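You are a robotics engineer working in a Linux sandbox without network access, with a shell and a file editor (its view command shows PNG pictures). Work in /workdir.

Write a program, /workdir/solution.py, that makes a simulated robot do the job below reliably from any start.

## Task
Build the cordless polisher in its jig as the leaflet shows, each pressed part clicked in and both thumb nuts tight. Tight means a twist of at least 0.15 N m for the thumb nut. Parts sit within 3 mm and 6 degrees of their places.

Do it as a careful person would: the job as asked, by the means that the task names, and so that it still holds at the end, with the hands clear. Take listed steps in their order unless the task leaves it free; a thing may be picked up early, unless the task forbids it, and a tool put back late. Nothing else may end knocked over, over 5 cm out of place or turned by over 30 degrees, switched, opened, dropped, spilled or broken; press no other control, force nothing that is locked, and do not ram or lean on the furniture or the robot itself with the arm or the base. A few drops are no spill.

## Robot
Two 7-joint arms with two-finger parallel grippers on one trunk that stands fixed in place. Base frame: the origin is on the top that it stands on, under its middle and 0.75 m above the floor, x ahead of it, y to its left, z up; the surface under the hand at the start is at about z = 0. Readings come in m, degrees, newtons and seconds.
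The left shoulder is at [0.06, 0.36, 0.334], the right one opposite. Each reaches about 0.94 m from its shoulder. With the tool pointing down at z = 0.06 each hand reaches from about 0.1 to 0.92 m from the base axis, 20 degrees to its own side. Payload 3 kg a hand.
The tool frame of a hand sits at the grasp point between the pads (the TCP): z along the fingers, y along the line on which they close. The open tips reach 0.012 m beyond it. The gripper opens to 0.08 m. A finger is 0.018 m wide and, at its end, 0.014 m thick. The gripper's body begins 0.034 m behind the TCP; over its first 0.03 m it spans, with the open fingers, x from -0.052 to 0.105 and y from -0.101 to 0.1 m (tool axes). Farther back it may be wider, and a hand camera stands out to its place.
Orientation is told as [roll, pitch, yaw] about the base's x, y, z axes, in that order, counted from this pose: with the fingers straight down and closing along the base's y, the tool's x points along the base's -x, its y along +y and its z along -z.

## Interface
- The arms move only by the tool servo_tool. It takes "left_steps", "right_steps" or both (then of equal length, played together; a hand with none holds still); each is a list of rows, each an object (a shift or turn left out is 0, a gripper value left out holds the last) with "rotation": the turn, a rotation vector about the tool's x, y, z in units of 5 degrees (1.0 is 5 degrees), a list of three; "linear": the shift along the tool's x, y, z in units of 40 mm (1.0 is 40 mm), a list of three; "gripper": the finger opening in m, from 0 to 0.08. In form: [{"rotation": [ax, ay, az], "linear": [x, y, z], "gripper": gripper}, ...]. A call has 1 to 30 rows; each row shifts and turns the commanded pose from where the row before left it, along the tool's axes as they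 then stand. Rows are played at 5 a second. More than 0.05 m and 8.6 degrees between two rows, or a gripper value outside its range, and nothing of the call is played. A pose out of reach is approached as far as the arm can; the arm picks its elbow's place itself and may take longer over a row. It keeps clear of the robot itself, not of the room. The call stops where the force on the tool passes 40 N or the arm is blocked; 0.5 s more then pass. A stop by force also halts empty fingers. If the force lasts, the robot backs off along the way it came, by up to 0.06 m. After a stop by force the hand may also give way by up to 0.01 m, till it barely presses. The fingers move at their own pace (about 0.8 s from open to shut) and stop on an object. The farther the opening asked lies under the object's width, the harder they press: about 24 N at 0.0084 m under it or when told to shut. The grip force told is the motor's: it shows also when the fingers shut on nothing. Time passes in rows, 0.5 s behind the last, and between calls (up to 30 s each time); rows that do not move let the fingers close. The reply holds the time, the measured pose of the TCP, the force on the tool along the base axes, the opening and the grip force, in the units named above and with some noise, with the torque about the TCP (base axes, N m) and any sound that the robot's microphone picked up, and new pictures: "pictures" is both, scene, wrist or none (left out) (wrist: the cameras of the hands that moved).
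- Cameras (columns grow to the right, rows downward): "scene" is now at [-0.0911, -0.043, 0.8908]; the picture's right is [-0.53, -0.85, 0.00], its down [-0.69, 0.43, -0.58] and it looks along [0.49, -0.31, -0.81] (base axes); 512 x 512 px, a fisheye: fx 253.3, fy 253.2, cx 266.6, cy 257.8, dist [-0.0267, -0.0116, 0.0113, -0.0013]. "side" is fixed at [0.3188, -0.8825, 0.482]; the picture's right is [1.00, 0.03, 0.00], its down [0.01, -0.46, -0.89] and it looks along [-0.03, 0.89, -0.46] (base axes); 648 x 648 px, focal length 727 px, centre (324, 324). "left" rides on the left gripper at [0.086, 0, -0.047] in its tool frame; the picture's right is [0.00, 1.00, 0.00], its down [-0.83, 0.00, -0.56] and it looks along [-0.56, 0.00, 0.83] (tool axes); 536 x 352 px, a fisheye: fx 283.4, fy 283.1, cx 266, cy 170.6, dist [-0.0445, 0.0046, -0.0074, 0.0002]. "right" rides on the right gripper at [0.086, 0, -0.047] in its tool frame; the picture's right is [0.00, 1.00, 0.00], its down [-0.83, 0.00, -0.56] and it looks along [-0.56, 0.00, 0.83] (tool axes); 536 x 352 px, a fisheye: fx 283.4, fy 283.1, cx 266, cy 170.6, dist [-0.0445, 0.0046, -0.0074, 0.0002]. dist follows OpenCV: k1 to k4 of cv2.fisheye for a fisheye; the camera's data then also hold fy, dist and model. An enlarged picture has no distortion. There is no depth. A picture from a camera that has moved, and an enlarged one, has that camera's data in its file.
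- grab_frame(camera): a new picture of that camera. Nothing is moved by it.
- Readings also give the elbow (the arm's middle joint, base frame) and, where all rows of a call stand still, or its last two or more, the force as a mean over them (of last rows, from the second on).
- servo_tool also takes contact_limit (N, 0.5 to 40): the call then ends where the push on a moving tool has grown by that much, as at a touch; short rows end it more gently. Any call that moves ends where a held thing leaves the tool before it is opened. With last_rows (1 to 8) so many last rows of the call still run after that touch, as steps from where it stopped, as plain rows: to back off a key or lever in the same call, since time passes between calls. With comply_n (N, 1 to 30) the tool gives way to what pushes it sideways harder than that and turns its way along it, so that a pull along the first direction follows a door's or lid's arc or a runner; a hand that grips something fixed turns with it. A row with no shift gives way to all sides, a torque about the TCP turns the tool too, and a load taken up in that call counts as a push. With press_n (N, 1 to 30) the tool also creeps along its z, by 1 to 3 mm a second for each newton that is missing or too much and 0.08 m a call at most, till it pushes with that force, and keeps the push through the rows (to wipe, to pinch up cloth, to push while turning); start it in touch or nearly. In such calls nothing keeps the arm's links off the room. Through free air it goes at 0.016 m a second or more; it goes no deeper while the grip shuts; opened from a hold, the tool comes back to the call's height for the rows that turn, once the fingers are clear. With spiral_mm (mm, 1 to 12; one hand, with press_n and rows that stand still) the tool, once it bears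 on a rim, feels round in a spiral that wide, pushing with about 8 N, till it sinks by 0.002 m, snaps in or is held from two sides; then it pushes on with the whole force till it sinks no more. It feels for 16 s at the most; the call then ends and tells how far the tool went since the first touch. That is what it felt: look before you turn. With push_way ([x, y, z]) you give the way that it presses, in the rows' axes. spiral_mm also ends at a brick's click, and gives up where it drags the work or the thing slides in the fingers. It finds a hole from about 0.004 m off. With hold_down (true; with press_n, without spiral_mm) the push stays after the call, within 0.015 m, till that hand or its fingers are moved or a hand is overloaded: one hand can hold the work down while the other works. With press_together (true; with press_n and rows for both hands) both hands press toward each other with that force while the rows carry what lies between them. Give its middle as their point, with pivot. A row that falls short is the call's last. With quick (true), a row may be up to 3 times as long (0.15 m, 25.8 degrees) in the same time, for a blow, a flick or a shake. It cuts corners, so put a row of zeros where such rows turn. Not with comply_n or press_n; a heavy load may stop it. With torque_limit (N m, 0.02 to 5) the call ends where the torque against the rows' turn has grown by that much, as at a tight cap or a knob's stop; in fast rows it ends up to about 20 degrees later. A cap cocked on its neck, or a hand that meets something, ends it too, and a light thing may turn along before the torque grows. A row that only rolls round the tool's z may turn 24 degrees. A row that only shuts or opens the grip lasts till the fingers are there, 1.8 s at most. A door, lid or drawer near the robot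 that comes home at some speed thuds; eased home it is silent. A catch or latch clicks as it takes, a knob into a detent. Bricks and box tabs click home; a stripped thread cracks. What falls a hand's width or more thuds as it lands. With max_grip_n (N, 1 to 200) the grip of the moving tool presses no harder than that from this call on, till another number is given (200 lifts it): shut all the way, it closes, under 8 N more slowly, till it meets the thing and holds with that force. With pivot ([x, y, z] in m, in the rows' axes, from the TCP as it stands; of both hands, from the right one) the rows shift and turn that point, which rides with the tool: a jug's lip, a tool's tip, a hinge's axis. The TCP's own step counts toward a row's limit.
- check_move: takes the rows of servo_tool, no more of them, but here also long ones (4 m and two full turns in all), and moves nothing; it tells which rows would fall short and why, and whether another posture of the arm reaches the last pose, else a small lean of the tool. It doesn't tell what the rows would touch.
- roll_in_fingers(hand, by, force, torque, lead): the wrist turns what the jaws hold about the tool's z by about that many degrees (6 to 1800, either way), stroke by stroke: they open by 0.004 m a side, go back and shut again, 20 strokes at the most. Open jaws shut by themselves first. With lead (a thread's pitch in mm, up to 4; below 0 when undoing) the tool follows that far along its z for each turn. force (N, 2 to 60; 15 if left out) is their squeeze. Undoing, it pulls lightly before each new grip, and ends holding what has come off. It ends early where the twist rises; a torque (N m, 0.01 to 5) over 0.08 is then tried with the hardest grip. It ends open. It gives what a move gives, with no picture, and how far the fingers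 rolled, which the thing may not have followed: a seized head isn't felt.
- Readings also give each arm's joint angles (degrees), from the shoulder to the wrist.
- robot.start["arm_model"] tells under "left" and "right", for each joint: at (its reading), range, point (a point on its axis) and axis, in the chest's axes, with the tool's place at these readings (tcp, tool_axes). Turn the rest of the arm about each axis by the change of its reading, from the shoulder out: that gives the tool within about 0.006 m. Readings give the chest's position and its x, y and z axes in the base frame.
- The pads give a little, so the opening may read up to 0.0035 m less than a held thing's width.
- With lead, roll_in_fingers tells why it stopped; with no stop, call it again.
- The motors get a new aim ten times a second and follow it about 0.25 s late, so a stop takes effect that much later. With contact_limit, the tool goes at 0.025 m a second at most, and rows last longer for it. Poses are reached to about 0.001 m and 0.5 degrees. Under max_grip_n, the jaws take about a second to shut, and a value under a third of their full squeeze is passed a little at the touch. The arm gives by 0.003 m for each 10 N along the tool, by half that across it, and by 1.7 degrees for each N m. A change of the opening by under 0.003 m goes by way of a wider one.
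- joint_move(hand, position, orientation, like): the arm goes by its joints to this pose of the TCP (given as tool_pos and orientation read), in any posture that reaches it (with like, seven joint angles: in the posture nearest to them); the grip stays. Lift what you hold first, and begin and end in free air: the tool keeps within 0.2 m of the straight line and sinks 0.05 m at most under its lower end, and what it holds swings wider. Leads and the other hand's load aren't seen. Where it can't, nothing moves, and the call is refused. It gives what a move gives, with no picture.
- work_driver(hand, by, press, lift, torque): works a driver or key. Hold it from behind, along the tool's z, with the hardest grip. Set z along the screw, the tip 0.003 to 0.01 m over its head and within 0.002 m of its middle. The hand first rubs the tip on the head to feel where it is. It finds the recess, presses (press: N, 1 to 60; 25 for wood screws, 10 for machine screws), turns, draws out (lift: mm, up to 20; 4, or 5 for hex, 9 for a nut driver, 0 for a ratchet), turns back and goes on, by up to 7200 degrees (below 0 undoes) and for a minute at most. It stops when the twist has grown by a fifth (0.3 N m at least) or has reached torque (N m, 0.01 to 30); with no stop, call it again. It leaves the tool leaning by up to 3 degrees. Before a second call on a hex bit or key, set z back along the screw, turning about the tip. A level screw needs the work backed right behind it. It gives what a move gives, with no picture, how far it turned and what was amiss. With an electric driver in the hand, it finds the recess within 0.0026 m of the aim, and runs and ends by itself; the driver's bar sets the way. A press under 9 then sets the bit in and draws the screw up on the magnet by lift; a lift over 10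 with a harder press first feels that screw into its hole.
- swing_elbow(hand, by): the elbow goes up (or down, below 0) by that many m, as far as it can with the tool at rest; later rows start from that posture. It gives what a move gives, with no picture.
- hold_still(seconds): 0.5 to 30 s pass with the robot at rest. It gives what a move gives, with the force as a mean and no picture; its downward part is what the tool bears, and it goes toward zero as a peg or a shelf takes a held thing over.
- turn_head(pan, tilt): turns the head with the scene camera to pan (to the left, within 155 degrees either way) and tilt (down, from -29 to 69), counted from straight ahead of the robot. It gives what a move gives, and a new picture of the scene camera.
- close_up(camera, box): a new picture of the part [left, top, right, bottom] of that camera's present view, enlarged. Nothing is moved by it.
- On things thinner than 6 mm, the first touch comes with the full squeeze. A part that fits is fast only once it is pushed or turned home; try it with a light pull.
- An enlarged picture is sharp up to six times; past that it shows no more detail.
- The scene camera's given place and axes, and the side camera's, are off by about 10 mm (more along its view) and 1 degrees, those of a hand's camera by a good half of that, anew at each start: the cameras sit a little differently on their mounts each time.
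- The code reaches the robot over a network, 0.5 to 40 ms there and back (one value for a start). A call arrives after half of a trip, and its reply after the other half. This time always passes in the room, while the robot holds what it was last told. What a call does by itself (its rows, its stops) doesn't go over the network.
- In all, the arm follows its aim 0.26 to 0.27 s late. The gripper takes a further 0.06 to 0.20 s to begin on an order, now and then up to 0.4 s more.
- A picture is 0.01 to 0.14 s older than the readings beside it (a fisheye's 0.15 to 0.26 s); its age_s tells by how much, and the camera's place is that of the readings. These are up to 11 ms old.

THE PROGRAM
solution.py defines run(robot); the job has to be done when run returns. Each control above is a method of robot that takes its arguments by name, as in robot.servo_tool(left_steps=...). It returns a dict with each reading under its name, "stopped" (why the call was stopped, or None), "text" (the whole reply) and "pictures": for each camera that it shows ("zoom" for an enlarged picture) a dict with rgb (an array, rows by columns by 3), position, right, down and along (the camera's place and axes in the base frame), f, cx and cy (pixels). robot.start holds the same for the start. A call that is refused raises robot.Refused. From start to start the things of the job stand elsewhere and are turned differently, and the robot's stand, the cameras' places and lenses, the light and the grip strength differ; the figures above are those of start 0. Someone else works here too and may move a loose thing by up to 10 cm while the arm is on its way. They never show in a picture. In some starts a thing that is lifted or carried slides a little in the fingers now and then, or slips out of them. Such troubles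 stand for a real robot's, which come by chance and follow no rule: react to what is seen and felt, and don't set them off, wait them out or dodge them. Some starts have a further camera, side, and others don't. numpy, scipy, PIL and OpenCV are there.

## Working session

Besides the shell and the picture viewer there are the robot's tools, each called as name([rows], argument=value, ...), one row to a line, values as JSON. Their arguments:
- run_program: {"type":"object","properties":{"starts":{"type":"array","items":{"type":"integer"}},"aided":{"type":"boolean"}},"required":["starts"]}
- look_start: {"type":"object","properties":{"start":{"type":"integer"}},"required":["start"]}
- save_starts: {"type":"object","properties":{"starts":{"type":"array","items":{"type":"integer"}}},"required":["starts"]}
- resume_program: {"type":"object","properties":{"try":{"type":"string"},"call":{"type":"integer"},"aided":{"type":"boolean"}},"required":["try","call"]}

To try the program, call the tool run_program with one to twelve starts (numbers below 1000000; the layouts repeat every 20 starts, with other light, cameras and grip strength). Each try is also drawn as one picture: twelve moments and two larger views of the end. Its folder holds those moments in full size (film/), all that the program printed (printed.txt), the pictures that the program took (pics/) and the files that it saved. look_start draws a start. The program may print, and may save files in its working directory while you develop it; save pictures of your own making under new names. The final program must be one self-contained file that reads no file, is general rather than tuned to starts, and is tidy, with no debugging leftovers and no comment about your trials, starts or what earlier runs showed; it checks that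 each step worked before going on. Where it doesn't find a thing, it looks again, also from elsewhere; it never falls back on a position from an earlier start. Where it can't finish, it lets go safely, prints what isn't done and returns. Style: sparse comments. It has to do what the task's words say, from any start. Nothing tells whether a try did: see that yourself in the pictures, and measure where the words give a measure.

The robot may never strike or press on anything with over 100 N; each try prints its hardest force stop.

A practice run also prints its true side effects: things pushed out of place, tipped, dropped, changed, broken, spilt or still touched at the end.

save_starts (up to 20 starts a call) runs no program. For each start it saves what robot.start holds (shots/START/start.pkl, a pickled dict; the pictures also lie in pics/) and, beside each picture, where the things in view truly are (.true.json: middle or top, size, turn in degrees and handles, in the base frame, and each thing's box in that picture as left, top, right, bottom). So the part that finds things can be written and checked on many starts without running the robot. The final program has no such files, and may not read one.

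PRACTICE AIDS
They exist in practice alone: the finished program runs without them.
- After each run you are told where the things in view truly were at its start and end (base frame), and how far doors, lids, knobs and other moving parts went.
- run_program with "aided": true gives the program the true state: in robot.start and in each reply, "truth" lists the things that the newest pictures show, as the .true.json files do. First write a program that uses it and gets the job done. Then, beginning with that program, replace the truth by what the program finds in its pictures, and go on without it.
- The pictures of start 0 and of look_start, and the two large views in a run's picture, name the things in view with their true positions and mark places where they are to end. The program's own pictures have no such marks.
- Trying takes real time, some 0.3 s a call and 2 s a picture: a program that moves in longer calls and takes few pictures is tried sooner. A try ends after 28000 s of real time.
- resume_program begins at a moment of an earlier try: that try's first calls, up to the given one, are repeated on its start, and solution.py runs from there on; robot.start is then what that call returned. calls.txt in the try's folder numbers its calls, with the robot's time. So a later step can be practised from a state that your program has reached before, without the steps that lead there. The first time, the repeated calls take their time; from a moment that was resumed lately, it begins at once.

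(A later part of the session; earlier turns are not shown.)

```bash
cd /workdir; ls; wc -l dev/*.py; cat dev/p3_job.py
```

```text
dev
dev_bak1
dev_bak2
dev_bak3
dev_bak4
dev_bak5
dev_bak6
dev_bak7
pics
runs
shots
solution.py
start0
    52 dev/ba.py
    66 dev/base.py
    24 dev/build.py
     8 dev/ed.py
     5 dev/exp.py
    93 dev/head_old.py
    31 dev/kin.py
    74 dev/mech.py
    13 dev/mont.py
    44 dev/opt.py
    50 dev/p0_dev.py
   669 dev/p1_vision.py
   268 dev/p2_arm.py
   945 dev/p3_job.py
  1932 dev/sol.py
    29 dev/stats.py
    42 dev/tv.py
  4345 total


# ---------------------------------------------------------------- the job

@dataclass(eq=False)
class Step:
    """Heights are those of the part's underside above the mat, except `tip`, which counts from that underside."""
    name: str
    kind: str
    u: float          # place along the housing
    seat: float
    entry: float      # where it would stand on the rim of its seat, or on its pin
    width: float      # between the fingers
    tip: float        # fingertips when it is held
    clicks: bool = False
    pin: Shape = None
    turns: tuple = (0, 180)   # hand's yaw against the housing when it is put in
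    offset: float = 0.0       # grip along the part
    leans: tuple = (0, -8, -16)

    @property
    def height(self):
        return SHAPES[self.kind].height


STEPS = [
    Step('ball bearing', 'bearing', SPINDLE_U, 4, 10, 26, 6, turns=(90, 270)),
    Step('geared spindle', 'spindle', SPINDLE_U, 4.3, 15, 8, 34, True),
    Step('spindle bush', 'bush', SPINDLE_U, 20.3, 62.3, 18, 3, pin=SPINDLE_PIN),
    Step('motor', 'motor', POCKETS['motor'][0], 4, 11, 28, 7, turns=(0,), offset=-11, leans=(-16, -8)),
    Step('switch', 'switch', POCKETS['switch'][0], 4, 11, 24, 11, True),
    Step('speed control', 'speed', POCKETS['speed'][0], 4, 11, 36, 12, True),
    Step('battery pack', 'battery', POCKETS['battery'][0], 4, 11, 38, 11),
    Step('top shell', 'lid', 0, RIM_Z, 41, 56, 9, leans=(0,)),
    Step('first thumb nut', 'nut', STUD_US[0], LID_Z, 47, 19.5, 3, pin=STUD_PIN, leans=(0,)),
    Step('second thumb nut', 'nut', STUD_US[1], LID_Z, 47, 19.5, 3, pin=STUD_PIN, leans=(0,)),
    Step('power button', 'button', POCKETS['switch'][0], 38.2, 47, 17, 3, True, STEM_PIN),
    Step('speed wheel', 'wheel', POCKETS['speed'][0], 38.7, 47, 16, 3, True, STEM_PIN),
    Step('balance ring', 'ring', SPINDLE_U, LID_Z, 62.3, 32, 3, pin=SPINDLE_PIN),
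    Step('backing plate', 'plate', SPINDLE_U, 50, 62.3, 50, 8, True, SPINDLE_PIN),
    Step('polishing pad', 'pad', SPINDLE_U, 71, 77, 56, 8, True, PLATE_PIN),
]
JIG = np.vstack([HOUSING.lines[:, :3], fill(264, 46, FLOOR_Z, step=5)] + [circle(3, 47, u) for u in STUD_US]
                + [fill(164, 10, 12, step=4) + [0, v, 0] for v in (-34, 34)]
                + [fill(11, 34, 12, u, 4) for u in (-143.5, 143.5)])
HOVER, MAT_EDGE = 85.0, 112.0
POSSIBLE, LIKELY, CLEAR, SURE = 0.5, 0.58, 0.72, 0.85  # merits of a sighting


def bulk(kind):
    """Points on the upper side of a part."""
    shape = SHAPES[kind]
    points = np.vstack([shape.face, *shape.solids] + [rim[::3, :3] for rim in shape.rims])
    return np.vstack([points, fill(274, 56, 24, step=5)]) if kind == 'lid' else points


def aligned(kind, T, like):
    """The same pose of a part, counted with the heading nearest to that of `like`."""
    period = SHAPES[kind].period
    return flat(T[:3, 3], heading(like) + (wrap(heading(T) - heading(like), period) if period else 0))


def alike(kind, a, b):
    return np.linalg.norm((a - b)[:3, 3]) < 4 and abs(wrap(heading(aligned(kind, a, b)) - heading(b))) < 5


def near(a, b):
    return np.hypot(*(a - b)[:2, 3]) < 12


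def tumbled(kind, T):
    return kind != 'lid' and tilt(T) > 30


def askew(kind, pitch):
    """How far from upright a part is when it is pitched by this angle."""
    return abs(wrap(pitch, 180 if SHAPES[kind].reversible else 360))


def levelled(step, T):
    """The upright pose that has the gripped stretch of a leaning part in the same place."""
    waist = (step.tip + 3) * UP
    return flat(apply(T, waist) - waist, heading(T))


class Missed(Trouble):
    pass


class Lost(Trouble):
    pass


class Job:
    def __init__(self, robot):
        self.link = Link(robot)
        self.arms = [Arm(self.link, hand) for hand in ('left', 'right')]
        self.arm = self.housing = None
        self.sightings = {kind: [] for kind in SHAPES}
        self.homes = {}       # where the parts lay at first
        self.fixtures = []
        self.done = []
        self.held = None      # pose of the part in the hand
        self.lost = None      # where the part in work is to be looked for
        self.stuck = None     # a step whose part could not be pressed home
        self.failed = []      # grasps that came to nothing
        self.setbacks = 0

    @property
    def mat(self):
        return self.housing[2, 3]

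    def seat(self, step):
        return self.housing @ flat([step.u, 0, step.seat])

    # -------------------------------------------------------- getting about

    def use(self, arm):
        if arm is not self.arm:
            if self.arm:
                self.arm.withdraw(320)
                self.arm.park()
            self.arm = arm
            arm.come(330)
        elif abs(arm.reading('joint angles')[[2, 4]]).max() > 25 and self.held is None:
            arm.withdraw(200)

    def arms_for(self, place):
        return sorted(self.arms, key=lambda arm: -np.linalg.norm(place[:2] - arm.foot) - 150 * (arm is self.arm))

    def safe_height(self, *goals):
        tallest = max([62] + [step.seat + step.height for step in self.done])
        below = [hang(T) for T in (self.arm.tool, *goals)] + ([] if self.held is None else [np.linalg.norm(self.held[:3, 3])])
        return (6 if self.housing is None else self.mat) + tallest + 12 + max(below)

    def way_to(self, goal):
        z, here = self.safe_height(goal), self.arm.tool
        way = [at_height(here, z)] * int(here[2, 3] < z - 3) + [at_height(goal, z)] * int(goal[2, 3] < z - 3)
        return way + [goal]

    def obstacles(self, but=None):
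        points = [apply(self.housing, JIG)] + [apply(holder, circle(12, 10)) for holder in self.fixtures]
        points += [apply(self.seat(step), bulk(step.kind)) for step in self.done]
        points += [apply(T, bulk(kind)) for kind in SHAPES for T in self.wanted(kind) if but is None or not near(T, but)]
        return np.vstack(points)

    def outreach(self, tool):
        """How far the hand's body stands out beyond the housing's axis, away from the robot."""
        body = apply(tool, [[105, 0, -40], [0, 101, -40], [0, -101, -40]])[:, 0].max()
        return max(body, apply(tool, [0, 0, -200])[0] + 30) - self.housing[0, 3]

    def beyond(self, edge):
        """Stands in for whatever is on the bench past the mat."""
        return apply(self.housing, fill(1200, 120, 95, step=12) - [0, (edge + 60) * np.sign(self.housing[1, 0]), 0])

    def carry(self, step, goal):
        """Takes the held part to a pose of the hand, clear of all things but no higher than need be."""
        arm, load = self.arm, apply(self.held, np.vstack([bulk(step.kind), np.zeros(3)]))
        points = np.vstack([self.obstacles(), self.beyond(max(MAT_EDGE, self.outreach(arm.tool) + 10))])

        def lowest(T):
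            about, heights = around(T, points), self.mat + 14 + max(hang(T), hang(T, load)) + np.arange(0, 190, 3)
            return heights[bisect(heights[:-1], 9, key=lambda z: room_for(at_height(T, z), arm.gap + 1, about, load))]

        def route(v):
            ends = [arm.tool, at_height(goal, arm.tool[2, 3])]
            across = self.housing[:3, 1]
            lane = [moved(T, across * (v - across @ (T - self.housing)[:3, 3])) for T in ends if v is not None]
            path = arm.path(lane + ends[1:], 20)
            heights = [lowest(T) for T in path]
            heights[-1] = max(heights[-1], goal[2, 3])
            return [at_height(T, max(heights[max(i - 1, 0):i + 2])) for i, T in enumerate(path)] + [goal]

        def exposure(way):
            places = np.array([T[:3, 3] for T in [arm.tool] + way])
            return np.linalg.norm(np.diff(places, axis=0), axis=1) @ (places[1:, 2] - self.mat - load[:, 2].max()) ** 2

        def passable(way):
            return all(arm.reaches([moved(T, [-6, 0, 0]) for T in way[first:-1:2]] + [goal]) for first in (1, 2))
        direct = route(None)
        lanes = [] if step.kind == 'lid' or self.setbacks > 1 else [route(v) for v in range(-80, 81, 20)]
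        way = next(way for way in sorted(lanes + [direct], key=exposure) if way is direct or passable(way))
        log('   carry', np.array([T[2, 3] - self.mat - load[:, 2].max() for T in way]).round().astype(int).tolist(), 'x', np.array([T[0, 3] for T in way])[[0, len(way) // 2, -1]].round(), '%.2f' % (exposure(way) / exposure(direct)))  #DEV
        arm.rise(way[0][2, 3], gently=15)
        arm.move(*way[1:], step=24, rest=1)

    # -------------------------------------------------------- finding things

    def begin(self):
        for arm in self.arms:
            arm.rise(420)
        self.arms[1].park()
        guess = self.first_glance()
        for arm in self.arms:
            self.use(arm)
            self.measure_housing(guess if self.housing is None else self.housing)
            for u in (70, 190, 300):
                for kind, merit, T in self.survey(u, 0, [kind for kind in SHAPES if not self.sure_of(kind)]):
                    self.remember(kind, merit, T)
        self.homes = {kind: self.wanted(kind) for kind in SHAPES}
        self.fixtures = self.wanted('spindle')  # its holder
        for kind, known in self.sightings.items():
            del known[len(self.homes[kind]):]

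    def first_glance(self):
        for pan, tilt in ((0, 67), (-30, 60), (30, 60), (0, 50)):
            guess = spot_housing(View(self.link('turn_head', pan=pan, tilt=tilt)['pictures']['scene']))
            if guess is not None:
                return guess
        raise Trouble('the lower shell was not found')

    def visit(self, way):
        """Follows a way with the open hand, if the arm can."""
        if not self.arm.reaches(way):
            return False
        try:
            self.arm.move(*way, opening=80, rest=2)
        except Trouble as trouble:
            log('TROUBLE visit', trouble)  #DEV
            self.arm.withdraw(200)
            return False
        return True

    def view_of(self, target, radius, yaw, lean=0):
        """Takes the hand's camera to face a place. Gives its picture, or None if the arm does not get there."""
        axes = hand_pose(target, yaw, lean)[:3, :3]
        goal = pose(target - axes @ (CAMERA_AT + 185 * CAMERA_AXES[:, 2]), axes)
        if self.housing is not None:
            goal[0, 3] = max(goal[0, 3], self.housing[0, 3] - 80) - max(0, self.outreach(goal) - MAT_EDGE - 45)
        inward = np.r_[self.arm.foot - target[:2], 0] / np.linalg.norm(self.arm.foot - target[:2])
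        if any(self.visit(self.way_to(moved(goal, pull * inward))) for pull in (0, 45, 90)):
            return self.arm.look(target, radius)

    def measure_housing(self, guess):
        arm, views, poses = self.arm, [], []
        stations = [(60, -90, 0), (65, 0, -20), (-60, 0, 15), (-60, 90, 0)]
        for u, turn, lean in stations + [(0, turn + 20, lean) for _, turn, lean in stations]:
            line = self.arm.outward(guess)
            tag('cal')  #DEV
            view = self.view_of(apply(line, [u, 0, 12]), 78, heading(line) + turn * arm.side, lean)
            T, support = find_housing(view, guess) if view else (None, 0)
            if support < 0.4:
                continue
            log('cal view', desc(T), round(support, 2))  #DEV
            views.append((view, support))
            poses.append(T)
            guess = T
            if len(views) >= 4:
                arm.mount, housing, supports = calibrate([v for v, _ in views], poses, None if self.housing is None else self.mat)
                log('CAL', arm.hand, arm.mount, desc(housing), np.array(supports))  #DEV
                kept = [together / alone for together, (_, alone) in zip(supports, views)]
                if min(kept) > 0.8:
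                    break
                del views[np.argmin(kept)], poses[np.argmin(kept)]
        else:
            raise Trouble(f'the {arm.hand} camera could not measure the lower shell')
        views = [view for view, _ in views]
        if self.housing is None:
            arm.mount, housing, _ = calibrate(views, poses, self.feel_mat(housing))
            log('CAL', arm.hand, arm.mount, desc(housing), np.array(_))  #DEV
        self.housing = housing
        beside = np.vstack([fill(200, 6, 0, step=4) + [0, v, 0] for v in (-50, 50)])
        arm.white = np.median(np.vstack([view.colours(apply(housing, beside)) for view in views]), 0)

    def feel_mat(self, housing):
        """The mat's height, from a touch on a stud."""
        arm, top = self.arm, apply(housing, [STUD_US[0], 0, STUD_Z + TIP])
        arm.move(*self.way_to(hand_pose(top + 8 * UP, heading(arm.outward(housing)))), step=25, opening=0)
        touched = arm.descend(top[2] - 4, 4, 1)
        off = arm.tool[2, 3] - top[2]
        log('   floor', touched, '%.2f' % (housing[2, 3] + off), arm.reading('force'))  #DEV
        arm.rise(self.safe_height())
        arm.grip(80)
        return housing[2, 3] + off * (touched and abs(off) < 3)

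    def measure_studs(self):
        """Sets the housing's pose by its two studs."""
        found = []
        for u in STUD_US:
            foot = self.housing @ flat([u, 0, 0])
            goal = hand_pose(foot[:3, 3] + (45 + HOVER) * UP, heading(self.arm.outward(self.housing)))
            self.arm.move(*self.way_to(goal), rest=2)
            found.append(self.find_pin(STUD_PIN, foot, 42))
        if all(T is not None for T in found):
            first, second = (T[:3, 3] for T in found)
            way = (first - second) / np.linalg.norm(first - second)
            self.housing = flat((first + second - sum(STUD_US) * way) / 2, np.degrees(np.arctan2(way[1], way[0])))
            log('   studs', desc(self.housing), '%.1f' % np.linalg.norm(first - second))  #DEV

    def find_pin(self, shape, foot, height):
        tag('pin', height, foot)  #DEV
        T, support = fit([self.arm.look(foot[:3, 3] + height * UP, 25)], shape, foot, [2, 2, 0, 0, 0, 0])
        log('   pin', round(support, 2), (T - foot)[:2, 3], T[:2, 3])  #DEV
        return T if support > 0.55 else None

    def survey(self, u, v, kinds):
        """Looks out along the mat from a place given against the housing. Gives (kind, merit, pose) of what it sees."""
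        line = self.arm.outward(self.housing)
        way = self.way_to(hand_pose(apply(line, [u, v, 185]), heading(line)))
        if not kinds or not self.visit(way):
            return []
        tag('survey')  #DEV
        view = self.arm.look_around()
        origin = view.camera[:3, 3]
        middle = np.r_[origin[:2] + line[:2, 0] * 0.55 * origin[2], self.mat]
        return [(kind, merit, T) for kind in kinds for merit, T in find(view, kind, middle, 0.7 * origin[2])
< truncated lines 339-680 >
...   tag('hold', step.kind, self.held)  #DEV
        view, shape = self.arm.look_between_fingers(), SHAPES[step.kind]

        def seen(drop, pitch, give):
            guess = view.tool @ pose([0, 0, drop], rot('y', pitch)) @ self.held
            T, support = fit([view], shape, guess, [2, 0.3, 2, 0, give, 0.5 * bool(shape.period)], axes=view.tool[:3, :3])
            return support * min(1, Match(view, shape, T, 0.5).seen / in_view), np.linalg.inv(view.tool) @ T
        in_view = Match(view, shape, view.tool @ self.held, 0.5).seen
        support, held = seen(0, 0, 0)
        log('   hold', round(support, 2), (held - self.held)[:3, 3], DEV.truth(step, view.tool @ self.held))  #DEV
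        if support < 0.7:
            slid = max((seen(drop, pitch, 3) for drop in (0, 3, 6, 9) for pitch in (0, -12, 12)), key=lambda s: s[0])
            log('   hold alt', round(slid[0], 2), (slid[1] - self.held)[:3, 3], '%.1f' % tilt(slid[1] @ np.linalg.inv(self.held)))  #DEV
            if slid[0] > support + 0.2:
                support, held = slid
        shift, pitch = (held - self.held)[:3, 3] * [1, 0, 1], tilt(held @ np.linalg.inv(self.held))
        if support > 0.75 and 2 < pitch < 9 and step.kind not in ('nut', 'lid') and not step.offset:
            self.held = pose(self.held[:3, 3] + shift, held[:3, :3])
        elif self.setbacks < 2 and (support < 0.45 or pitch > 4):
            raise Trouble(f'the {step.name} has turned in the fingers')
        elif support > 0.45 and np.linalg.norm(shift) > 1:
            self.held = moved(self.held, (shift[2] + 0.6 * shift[0]) * UP if shift[2] > 1.5 else trust * shift)

    def aim(self, step):
        """Looks where exactly the part has to go."""
        arm, seat = self.arm, self.seat(step)
        if step.kind == 'lid':
            self.measure_studs()
            return self.seat(step)
        over = self.grasp(step, seat, heading(seat) + self.placing_turn(step), 0)
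        arm.move(*self.way_to(at_height(over, self.mat + step.entry + HOVER + step.tip)), rest=2,
                 opening=60 if self.held is None else None)
        if step.pin:
            T = self.find_pin(step.pin, at_height(seat, self.mat), step.entry - 5)
            return seat if T is None else at_height(T, seat[2, 3])
        tag('seat', step.kind, self.housing)  #DEV
        T, support = fit([arm.look(seat[:3, 3], 55)], HOUSING, self.housing, [1, 1, 0, 0, 0, 0.1], (1.5, 1.2, 0.8, 0.5, 0.5))
        log('   housing', round(support, 2), desc(T))  #DEV
        if support > 0.22:
            self.housing = T
        return self.seat(step)

    def holding_at(self, step, seat, height, shift=(0, 0)):
        """The hand's pose with the held part at a height over the mat, in line with its seat."""
        return at_height(seat, self.mat) @ flat([*shift, height]) @ np.linalg.inv(self.held)

    def load_height(self):
        return (self.arm.tool @ self.held)[2, 3] - self.mat

    def lower(self, step, height, limit, pace=1.5):
        """Lowers the held part to a height, fingers permitting. True if it met something on the way."""
        height = max(height, RIM_Z + 0.8 - step.tip)
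        return self.arm.descend(self.arm.tool[2, 3] + height - self.load_height(), limit, pace)

    def ease(self, step):
        """Lets a wide part slide in the fingers when its catch snatches it."""
        if step.kind in ('plate', 'pad'):
            self.arm.grip(self.arm.gap - 3.6)
            log('   eased', self.arm.gap, self.arm.reading('gripper_force'))  #DEV

    def enter(self, step, seat, trust):
        """Starts the held part into its pocket or onto its pin."""
        arm = self.arm
        self.carry(step, self.holding_at(step, seat, step.entry + 13))
        self.check_hold(step, trust)
        self.ease(step)
        ends = apply(self.held, [[u, 0, 0] for u in ((110, -124) if step.kind == 'lid' else (0,))])

        def blocked(limit):
            met = self.lower(step, step.entry - 4, limit)
            log('   entry %.1f' % (self.load_height() - step.entry), limit, met, arm.reading('force'))  #DEV
            return met and self.load_height() > step.entry - 1.5
        # A part that is held off its middle would turn in the fingers if it were pushed or dragged round.
        for shift in ((0, 0), (-1, 0), (1, 0), (0, 0.9), (0, -0.9)) if step.offset else ((0, 0),):
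            above = self.holding_at(step, seat, step.entry + 4, shift)
            arm.rise(above[2, 3])
            arm.move(above, step=10)
            arm.settle(above, ends)
            if not blocked(4) or not step.offset and not blocked(8):
                return
        if not step.offset:
            arm.feel_for_hole()
        if self.load_height() > step.entry - 1.8:
            raise Missed(f'the {step.name} did not go in')

    def push_home(self, step):
        for tries_left in (2, 1, 0):
            self.lower(step, step.seat + 4, 6, 3)
            self.lower(step, step.seat - 2.5, 8)
            log('   seat %.1f' % (self.load_height() - step.seat), self.arm.reading('force'))  #DEV
            if self.load_height() < step.seat + 5 or step.clicks and 'snap' in self.link.events:
                break
            if not tries_left or step.offset:
                raise Missed(f'the {step.name} stuck on its way in')
            self.arm.feel_for_hole()
        if step.clicks and 'snap' not in self.link.events:
            self.lower(step, step.seat - (6 if step.kind in ('plate', 'pad') else 2.5), 16)
            log('   seat harder %.1f' % (self.load_height() - step.seat), self.arm.reading('force'))  #DEV

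    def insert(self, step, seat, trust=0.5):
        """Puts the held part in as far as the fingers can take it."""
        self.enter(step, seat, trust)
        if step.kind != 'nut':
            self.push_home(step)

    def release(self, step):
        self.held = None
        self.arm.grip(step.width + 9)
        self.arm.rise(self.mat + step.seat + step.height + TIP + 12, gently=10)

    def tamp(self, step, limits=(8, 14, 22)):
        """Presses a part home with the fingertips. Gives how high it then stands over its seat."""
        opening = 11 if step.kind in ('bush', 'ring') else 0
        arm, top = self.arm, apply(self.seat(step), [70 * (step.kind == 'lid'), 0, step.height + TIP])
        along = heading(self.housing)
        goal = hand_pose(top + 12 * UP, along + 90 * round((arm.angles(arm.tool)[0] - along) / 90))
        if near(arm.tool, goal) and arm.tool[2, 3] < goal[2, 3] + 10:
            arm.move(goal, opening=opening, rest=3)
        else:
            arm.move(*self.way_to(goal), opening=opening)
        arm.settle(goal, within=0.8)
        for limit in limits:
            arm.descend(top[2] - 6, limit)
            proud = arm.tool[2, 3] - top[2]
            log('   tamp', step.kind, limit, '%.1f' % proud, arm.reading('force'))  #DEV
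            if proud < 0.8:
                break
        arm.rise(goal[2, 3])
        return proud

    def looks_placed(self, step):
        arm, seat = self.arm, self.seat(step)
        goal = moved(arm.tool, seat[:3, 3] + (step.height + HOVER) * UP - arm.tool[:3, 3])
        arm.move(*self.way_to(goal), opening=60, rest=2)
        tag('placed', step.kind, seat)  #DEV
        view, shape = self.look_at(step, seat), SHAPES[step.kind]
        T, support = fit([view], shape, seat, [1, 1, 0, 0, 0, 0.5 * bool(shape.period)])
        log('   placed', round(support, 2), (T - seat)[:2, 3], '%.2f' % wrap(heading(T) - heading(seat)), 'app %.2f' % appearance(view, step.kind, T), DEV.truth(step, seat))  #DEV
        return support * appearance(view, step.kind, T) > 0.5 and np.linalg.norm((T - seat)[:3, 3]) < 2.8

    # -------------------------------------------------------- thumb nuts

    def stroke_start(self, step):
        arm = self.arm
        return arm.side * arm.bearing(self.seat(step)[:3, 3]) + (190 if arm.side > 0 else 100)

    def regrip(self, step, stud, yaw, tip, opening):
        """Lets go of the nut, turns back clear of the stems beside it and takes hold again."""
        arm = self.arm
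        back = yaw - arm.angles(arm.tool)[0]
        arm.play([{'gripper': (step.width + 6.5) / 1000}, {}] + arm.plumb(arm.tool[2, 3] - self.mat - 62, 10) + roll(-back))
        goal = hand_pose(np.r_[stud, self.mat + tip + TIP], yaw)
        arm.play(arm.rows([goal]) + [{}, {'gripper': opening / 1000}])

    def screw(self, step, stud):
        """Runs down and tightens the nut that the fingers hold on its stud."""
        arm, start = self.arm, self.stroke_start(step)
        self.held = None
        arm.play([{}] * 4, press_n=4, comply_n=2)
        for torque in (0.22, 0.22, 0.18):
            for stroke in range(10):
                if stroke:
                    self.regrip(step, stud, start, 42, step.width - 5)
                stopped = arm.play(roll(280, 0.8 if stroke else 1.2), torque_limit=0.1)
                log('   stroke', stroke, stopped, arm.tool[:3, 3], round(arm.angles(arm.tool)[0]), 'gap %.1f' % arm.gap, arm.reading('gripper_force'))  #DEV
                if not arm.holds(step.width):
                    raise Trouble(f'the {step.name} is not between the fingers')
                if stopped:
                    break
            self.regrip(step, stud, heading(self.arm.outward(self.housing)) + 30, 39.5, 0)
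            reply = self.link('roll_in_fingers', hand=arm.hand, by=120, force=24, torque=torque, lead=1.0)
            log('   roll', [l for l in reply['text'].splitlines() if 'rolled' in l or 'stopped' in l])  #DEV
            if 'rose to the torque' in reply['text']:
                return
            self.regrip(step, stud, start, 42, step.width - 5)
        raise Trouble(f'the {step.name} did not get tight')

    def take_on_stud(self, step, T):
        goal = hand_pose(T[:3, 3] + (step.tip + 2 + TIP) * UP, self.stroke_start(step))
        self.arm.move(*self.way_to(moved(goal, 15 * UP)), opening=step.width + 7)
        self.arm.settle(moved(goal, 15 * UP))
        self.arm.descend(goal[2, 3], 5, 4)
        self.arm.grip(step.width - 5)

    # -------------------------------------------------------- the steps

    def secure(self, always=False):
        """Presses every stack of clicked parts again for as long as one of them is heard to pop loose."""
        stacks = [[step for step in self.done if step.u == u and step.clicks] for u in (SPINDLE_U, 0, -27)]
        for _ in range(4):
            if not self.link.noticed('pop') and not always:
                return
            always = False
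            for stack in filter(None, stacks):
                if stack[-1].kind != 'plate' and self.tamp(stack[-1], (10, 20)) > 2.5:
                    raise Trouble(f'the {stack[-1].name} stands too high')
        raise Trouble('a pressed part keeps coming loose')

    def on_seat(self, step, T):
        seat = self.seat(step)
        turned = abs(wrap(heading(aligned(step.kind, T, seat)) - heading(seat)))
        return np.hypot(*(T - seat)[:2, 3]) < 3 and tilt(T) < 10 and turned < 4 and T[2, 3] < self.mat + step.entry - 0.5

    def is_home(self, step, proud):
        """Whether a part that was let go at this height over its seat is home. In doubt it is pressed and felt."""
        clicked = not step.clicks or 'snap' in self.link.events
        if step.kind == 'plate':  # fingertips on top of it can jam it, so it is only ever pushed by its rim
            return proud < (2.5 if clicked else 1.2) and (self.looks_placed(step) or self.setbacks > 0)
        return clicked and proud < 1.2 and self.looks_placed(step) or abs(self.tamp(step)) < 2

    def build(self, step):
        T = self.locate(step)
        self.use(self.arms_for(T[:3, 3])[0])
        if not self.on_seat(step, T) or step is self.stuck and step.kind not in ('nut', 'plate'):
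            seat = self.aim(step)
            self.pick(step)
            try:
                self.insert(step, seat)
            except Missed:
                log('   MISSED')  #DEV
                self.arm.rise(self.safe_height(), gently=30)
                seat = self.aim(step)
                self.insert(step, seat, trust=1)
        elif step.kind == 'plate':
            seat = T
            self.pick(step)
            self.ease(step)
            self.push_home(step)
        else:
            seat = T
            self.forget(T)
            if step.kind == 'nut':
                self.take_on_stud(step, T)
        self.lost, proud = seat[:3, 3], np.inf
        if step.kind == 'nut':
            self.screw(step, seat[:2, 3])
            proud = 0
        elif self.held is not None:
            proud = self.load_height() - step.seat
        if proud < np.inf:
            self.release(step)
        if not self.is_home(step, proud):
            self.stuck = step
            raise Trouble(f'the {step.name} is not in its place')
        self.lost = None
        self.done.append(step)

    def recover(self, step):
        """Frees the hand; a part that it still holds is set down. Notes where the part is to be looked for."""
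        arm = self.arm
        if self.held is not None:
            try:
                if arm.gap > 3 and arm.reading('gripper_force') > 3 and not self.link.events & {'left the tool', 'snap'}:
                    self.set_down(step)
            except Trouble as trouble:
                print(f'{step.name}: {trouble}')
            self.held, self.lost = None, (arm.tool @ self.held)[:3, 3]
        if arm.gap > 2:
            arm.grip(max(arm.gap + 6, step.width + 9))
        arm.rise(self.safe_height(), gently=20)

    def run(self):
        if not DEV.restore(self):  #DEV
          self.begin()
        for step in STEPS:
            if step in self.done: continue  #DEV
            DEV.save(self, step)  #DEV
            self.setbacks = 0
            while step not in self.done:
                try:
                    self.build(step)
                except Trouble as trouble:
                    print(f'{step.name}: {trouble}')
                    log('TROUBLE', trouble)  #DEV
                    self.recover(step)
                    self.setbacks += 5 if isinstance(trouble, Lost) else 1
                    if self.setbacks > 9:
                        raise
            self.secure(always=step is STEPS[-1])
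            DEV.after(self, step)  #DEV


def roll(angle, lead=0.0):
    """Rows that turn the tool clockwise about its own axis while it advances by `lead`."""
    count = int(np.ceil(abs(angle) / 23.9))
    return [{'rotation': [0, 0, angle / count / 5], 'linear': [0, 0, lead / count / 40]} for _ in range(count)]


def run(robot):
    job = Job(robot)
    try:
        job.run()
    except Exception as trouble:
        log(__import__('traceback').format_exc())  #DEV
        print('Stopped:', trouble)
        print('Not done:', ', '.join(step.name for step in STEPS if step not in job.done))
    if job.arm:
        job.arm.rise(250)
```

```bash
cd /workdir; sed -n 285,480p dev/p3_job.py
```

```text
            first, second = (T[:3, 3] for T in found)
            way = (first - second) / np.linalg.norm(first - second)
            self.housing = flat((first + second - sum(STUD_US) * way) / 2, np.degrees(np.arctan2(way[1], way[0])))
            log('   studs', desc(self.housing), '%.1f' % np.linalg.norm(first - second))  #DEV

    def find_pin(self, shape, foot, height):
        tag('pin', height, foot)  #DEV
        T, support = fit([self.arm.look(foot[:3, 3] + height * UP, 25)], shape, foot, [2, 2, 0, 0, 0, 0])
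        log('   pin', round(support, 2), (T - foot)[:2, 3], T[:2, 3])  #DEV
        return T if support > 0.55 else None

    def survey(self, u, v, kinds):
        """Looks out along the mat from a place given against the housing. Gives (kind, merit, pose) of what it sees."""
        line = self.arm.outward(self.housing)
        way = self.way_to(hand_pose(apply(line, [u, v, 185]), heading(line)))
        if not kinds or not self.visit(way):
            return []
        tag('survey')  #DEV
        view = self.arm.look_around()
        origin = view.camera[:3, 3]
        middle = np.r_[origin[:2] + line[:2, 0] * 0.55 * origin[2], self.mat]
        return [(kind, merit, T) for kind in kinds for merit, T in find(view, kind, middle, 0.7 * origin[2])
                if -175 < T[0, 3] - self.housing[0, 3] < MAT_EDGE + 10]

    def taken(self, kind, merit, T):
        """Whether a spot is known to hold something else."""
        others = [self.seat(step) for step in self.done if abs(self.seat(step)[2, 3] - T[2, 3]) < 8 and step.kind != 'lid']
        others += [other for known in self.sightings.values() for better, other in known if better >= merit]
        return any(near(T, other) for other in others + self.fixtures * (kind != 'spindle'))

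    def remember(self, kind, merit, T):
        """Each spot is taken for the part that it looks most like."""
        if merit >= LIKELY and not self.taken(kind, merit, T):
            self.forget(T)
            self.sightings[kind] = sorted(self.sightings[kind] + [(merit, T)], key=lambda known: -known[0])

    def forget(self, T):
        for known in self.sightings.values():
            known[:] = [(merit, other) for merit, other in known if not near(T, other)]

    def sure_of(self, kind):
        return sum(merit > SURE for merit, _ in self.sightings[kind]) >= sum(step.kind == kind for step in STEPS)

    def wanted(self, kind):
        return [T for _, T in self.sightings[kind][:sum(s.kind == kind and s not in self.done for s in STEPS)]]

    def afloat(self, kind, T):
        """Whether nothing is known to bear a part in this pose."""
        body, points = apply(T, bulk(kind)), self.obstacles(T)
        under = points[spacing(points, body.mean(0)) < spacing(body, body.mean(0)).max() + 3]
        return not self.mat - 9 < body[:, 2].min() < under[:, 2].max(initial=self.mat) + 3

    def views_of(self, target, radius):
        arm = self.arm
        for twist, lean in ((10, 0), (100, 0), (55, 0), (-40, -20), (40, -20), (0, -35), (145, 0)):
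            view = self.view_of(target, radius, arm.side * (arm.bearing(target) + twist), lean)
            if view:
                yield view

    def hunt(self, step, place, reach):
        """Looks at a place from several sides for a part that may lie anyhow. Gives the best (merit, pose)."""
        self.use(self.arms_for(place)[0])
        kind, seat, shape, levels = step.kind, self.seat(step), SHAPES[step.kind], [0]
        if spacing(apply(self.housing, JIG), place).min() < reach:
            levels += [RIM_Z] + [LID_Z] * (step.seat >= RIM_Z)
        target = np.r_[place[:2], self.mat + 10 + np.mean(levels)]
        tag('hunt', step.kind, target)  #DEV
        stations = self.views_of(target, reach + 15 + 60 * (kind == 'lid'))
        views = list(islice(stations, 2))
        if len(views) < 2:
            return 0.0, seat
        built = [self.seat(other) for other in self.done if other.u != step.u and other.kind != 'lid']

        def rated(found):
            merit, T = found
            doubtful = any(near(T, other) for other in built) or self.afloat(kind, T)
            if merit > 0.45: log('     cand', round(merit, 2), desc(T), 'tilt %.1f' % tilt(T), 'doubt' * int(doubtful), 'taken' * self.taken(kind, merit, T))  #DEV
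            known = self.taken(kind, merit, T) or any(near(T, other) for other in self.wanted(kind))
            return 0.0 if known else merit - 0.25 * doubtful, T
        expected = [moved(seat, rise * UP) for rise in np.arange(0, step.entry - step.seat + 2, 2)]
        found = find_in_space(views, kind, [np.r_[place[:2], self.mat + z] for z in levels], reach, expected)
        merit, T = best_of([(0.0, seat), *map(rated, found)])
        if merit < SURE and kind != 'lid':
            views += islice(stations, 1)
            log('     tumbled search')  #DEV
            for other in map(rated, find_tumbled(views, kind, target + 15 * UP, reach, self.mat)):
                if other[0] > merit + 0.03:
                    merit, T = other
                if other[0] > CLEAR:
                    break
        log('   hunt', place[:2].round(), reach, round(merit, 2), desc(T), 'tilt %.1f' % tilt(T), DEV.truth(step, T))  #DEV
        if abs(T[2, 3] - self.mat) < 1.5 and tilt(T) < 8:
            T = flat(np.r_[T[:2, 3], self.mat], heading(T))
            T, _ = fit(views, shape, T, [2, 2, 0, 0, 0, 2 * bool(shape.period)])
        return merit, T if tilt(T) > 4 else flat(T[:3, 3], heading(T))

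    def leads(self, step, place):
        """Places worth a close look, with their reach: where a part was last, what surveys show, the whole mat."""
        yield place, 55
        patches = [apply(self.housing, [u, v, 0]) for u in range(-400, 401, 100) for v in (-100, 0, 100)]
        tried, stations = [], list(product(self.arms, (-30, 70, 180, 300, 400), (0, 75, -50)))
        stations += [(None, patch, 0) for patch in patches]

        def remoteness(station):
            arm, u, v = station
            if arm is None:
                return np.linalg.norm(u - place) + 100
            middle = apply(arm.outward(self.housing), [u + 50, 2 * v * arm.side, 0])
            return np.linalg.norm(middle - place) + 100 * (arm is not self.arm)
        while stations:
            arm, u, v = stations.pop(min(range(len(stations)), key=lambda i: remoteness(stations[i])))
            if arm is None:
                yield u, 55
                continue
            self.use(arm)
            for kind, merit, T in self.survey(u, v * arm.side, [step.kind])[:2]:
                if merit > 0.45 and not self.taken(kind, merit, T) and not any(near(T, other) for other in tried):
                    tried.append(T)
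                    yield T[:3, 3], 20

    def search(self, step):
        last, self.lost = self.seat(step)[:3, 3] if self.lost is None else self.lost, None
        best = 0.0, None
        for place, reach in self.leads(step, last):
            found = self.hunt(step, place, reach)
            if 0.4 < found[0] < CLEAR and reach > 20:
                found = self.hunt(step, apply(found[1], step.height / 2 * UP), 20)
            best = best_of([best, found])
            if best[0] > CLEAR:
                break
        if best[0] < LIKELY:
            raise Lost(f'the {step.name} was not found')
        self.remember(step.kind, 1.0, best[1])

    def locate(self, step):
        if self.lost is not None or not self.sightings[step.kind]:
            self.search(step)
        return min(self.wanted(step.kind), key=lambda T: np.linalg.norm((T - self.seat(step))[:2, 3]))

    def look_at(self, step, T):
        radius = min(np.hypot(*bulk(step.kind)[:, :2].T).max(), 60)
        return self.arm.look(T[:3, 3] + step.height / 2 * UP, radius + step.height / 3 + 12)

    def inspect(self, step, T):
        """A close look at a loose part. Gives its pose, or None if it is not where it was seen before."""
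        tag('inspect', step.kind, T)  #DEV
        found = find(self.look_at(step, T), step.kind, T[:3, 3], 8, T)
        log('   inspect', [(round(float(m), 2), desc(T), DEV.truth(step, T)) for m, T in found[:1]], np.array([m for m, T in found[1:3]]))  #DEV
        found = [seen for merit, seen in found if merit > max(POSSIBLE, found[0][0] - 0.1) and alike(step.kind, seen, T)]
        return aligned(step.kind, found[0], T) if found else None

    # -------------------------------------------------------- picking up

    def placing_turn(self, step):
        arm, along = self.arm, heading(self.housing)
        if step.kind == 'nut':
            return self.stroke_start(step) - along
        return min(step.turns, key=lambda turn: abs(arm.side * arm.unwound(along + turn) - 120))

    def grasp(self, step, T, yaw, lean, lift=0):
        height = step.tip + lift + TIP * np.cos(np.radians(lean)) + 9 * abs(np.sin(np.radians(lean)))
        return hand_pose(apply(levelled(step, T), [step.offset, 0, height]), yaw, lean)

    def upright_grasps(self, step, T):
        """Ways to take a part that stands or leans, as (cost, hand's pose, width, whether the hold is a poor one)."""
        shape = SHAPES[step.kind]
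        yaws = heading(T) + self.placing_turn(step) + np.arange(0, 360, shape.period) if shape.period else np.arange(0, 360, 15)
        lifts = [0] + [lift for lift in (2, 4, 6) if step.tip + lift < min(step.height, shape.face[0, 2]) - 2.4]
        for yaw, lean, lift in product(yaws, step.leans, lifts):
            tool = self.grasp(step, T, yaw, lean, lift)
            cant = abs(tool[:3, 1] @ T[:3, 2])
            yield abs(lean - step.leans[0]) / 4 + 25 * cant + (lift and 10 + lift), tool, step.width + 12 * cant, lift or tilt(T) > 4

    def tumbled_grasps(self, step, T):
        """Ways to take a tumbled part so that leaning the hand turns it up again."""
        shape = SHAPES[step.kind]
        core, body = shape.solids[0], apply(T, np.vstack(shape.solids))
        floor = np.clip(body[:, 2].min(), self.mat - 6, self.mat)
        stretches = [(core, 0, 0)]
        if step.kind == 'spindle':
            stretches += [(core, -7, 1), (core, 10, 2), (GEAR, 0, 25), (shape.solids[2], -7, 25)]
        for (core, along, worse), yaw in product(stretches, range(0, 360, 5 if shape.period or abs(T[2, 2]) < 0.7 else 15)):
            waist = apply(T, (core.min(0) + core.max(0)) / 2 + along * UP)
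            top = body[:, 2].max() if shape.period else waist[2] + abs(T[2, 2]) * np.ptp(core[:, 2]) / 2
            forward, side = rot('z', yaw).T[:2]
            across = abs(side @ T[:3, :3])
            cant = np.sqrt(max(0, 1 - across[:2].max() ** 2)) if shape.period else across[2]
            extent = (apply(T, core) if step.kind == 'spindle' else body) @ side
            if cant > 0.4 or np.ptp(extent) > 72:
                continue
            middle = waist + side * ((extent.max() + extent.min()) / 2 - waist @ side)
            pitch = np.degrees(np.arctan2(T[:3, 2] @ forward, T[2, 2]))
            for lean, lift in product((-30, -25, -20, -10, 0, 15, 30, 40), (0, 3, 6, 12)):
                tool = hand_pose(middle, yaw, lean)
                tool[2, 3] = max(waist[2] + 3, floor + 1.5 + hang(tool)) + lift
                tips = apply(tool, [[-9, 0, TIP], [9, 0, TIP]])[:, 2].min()
```

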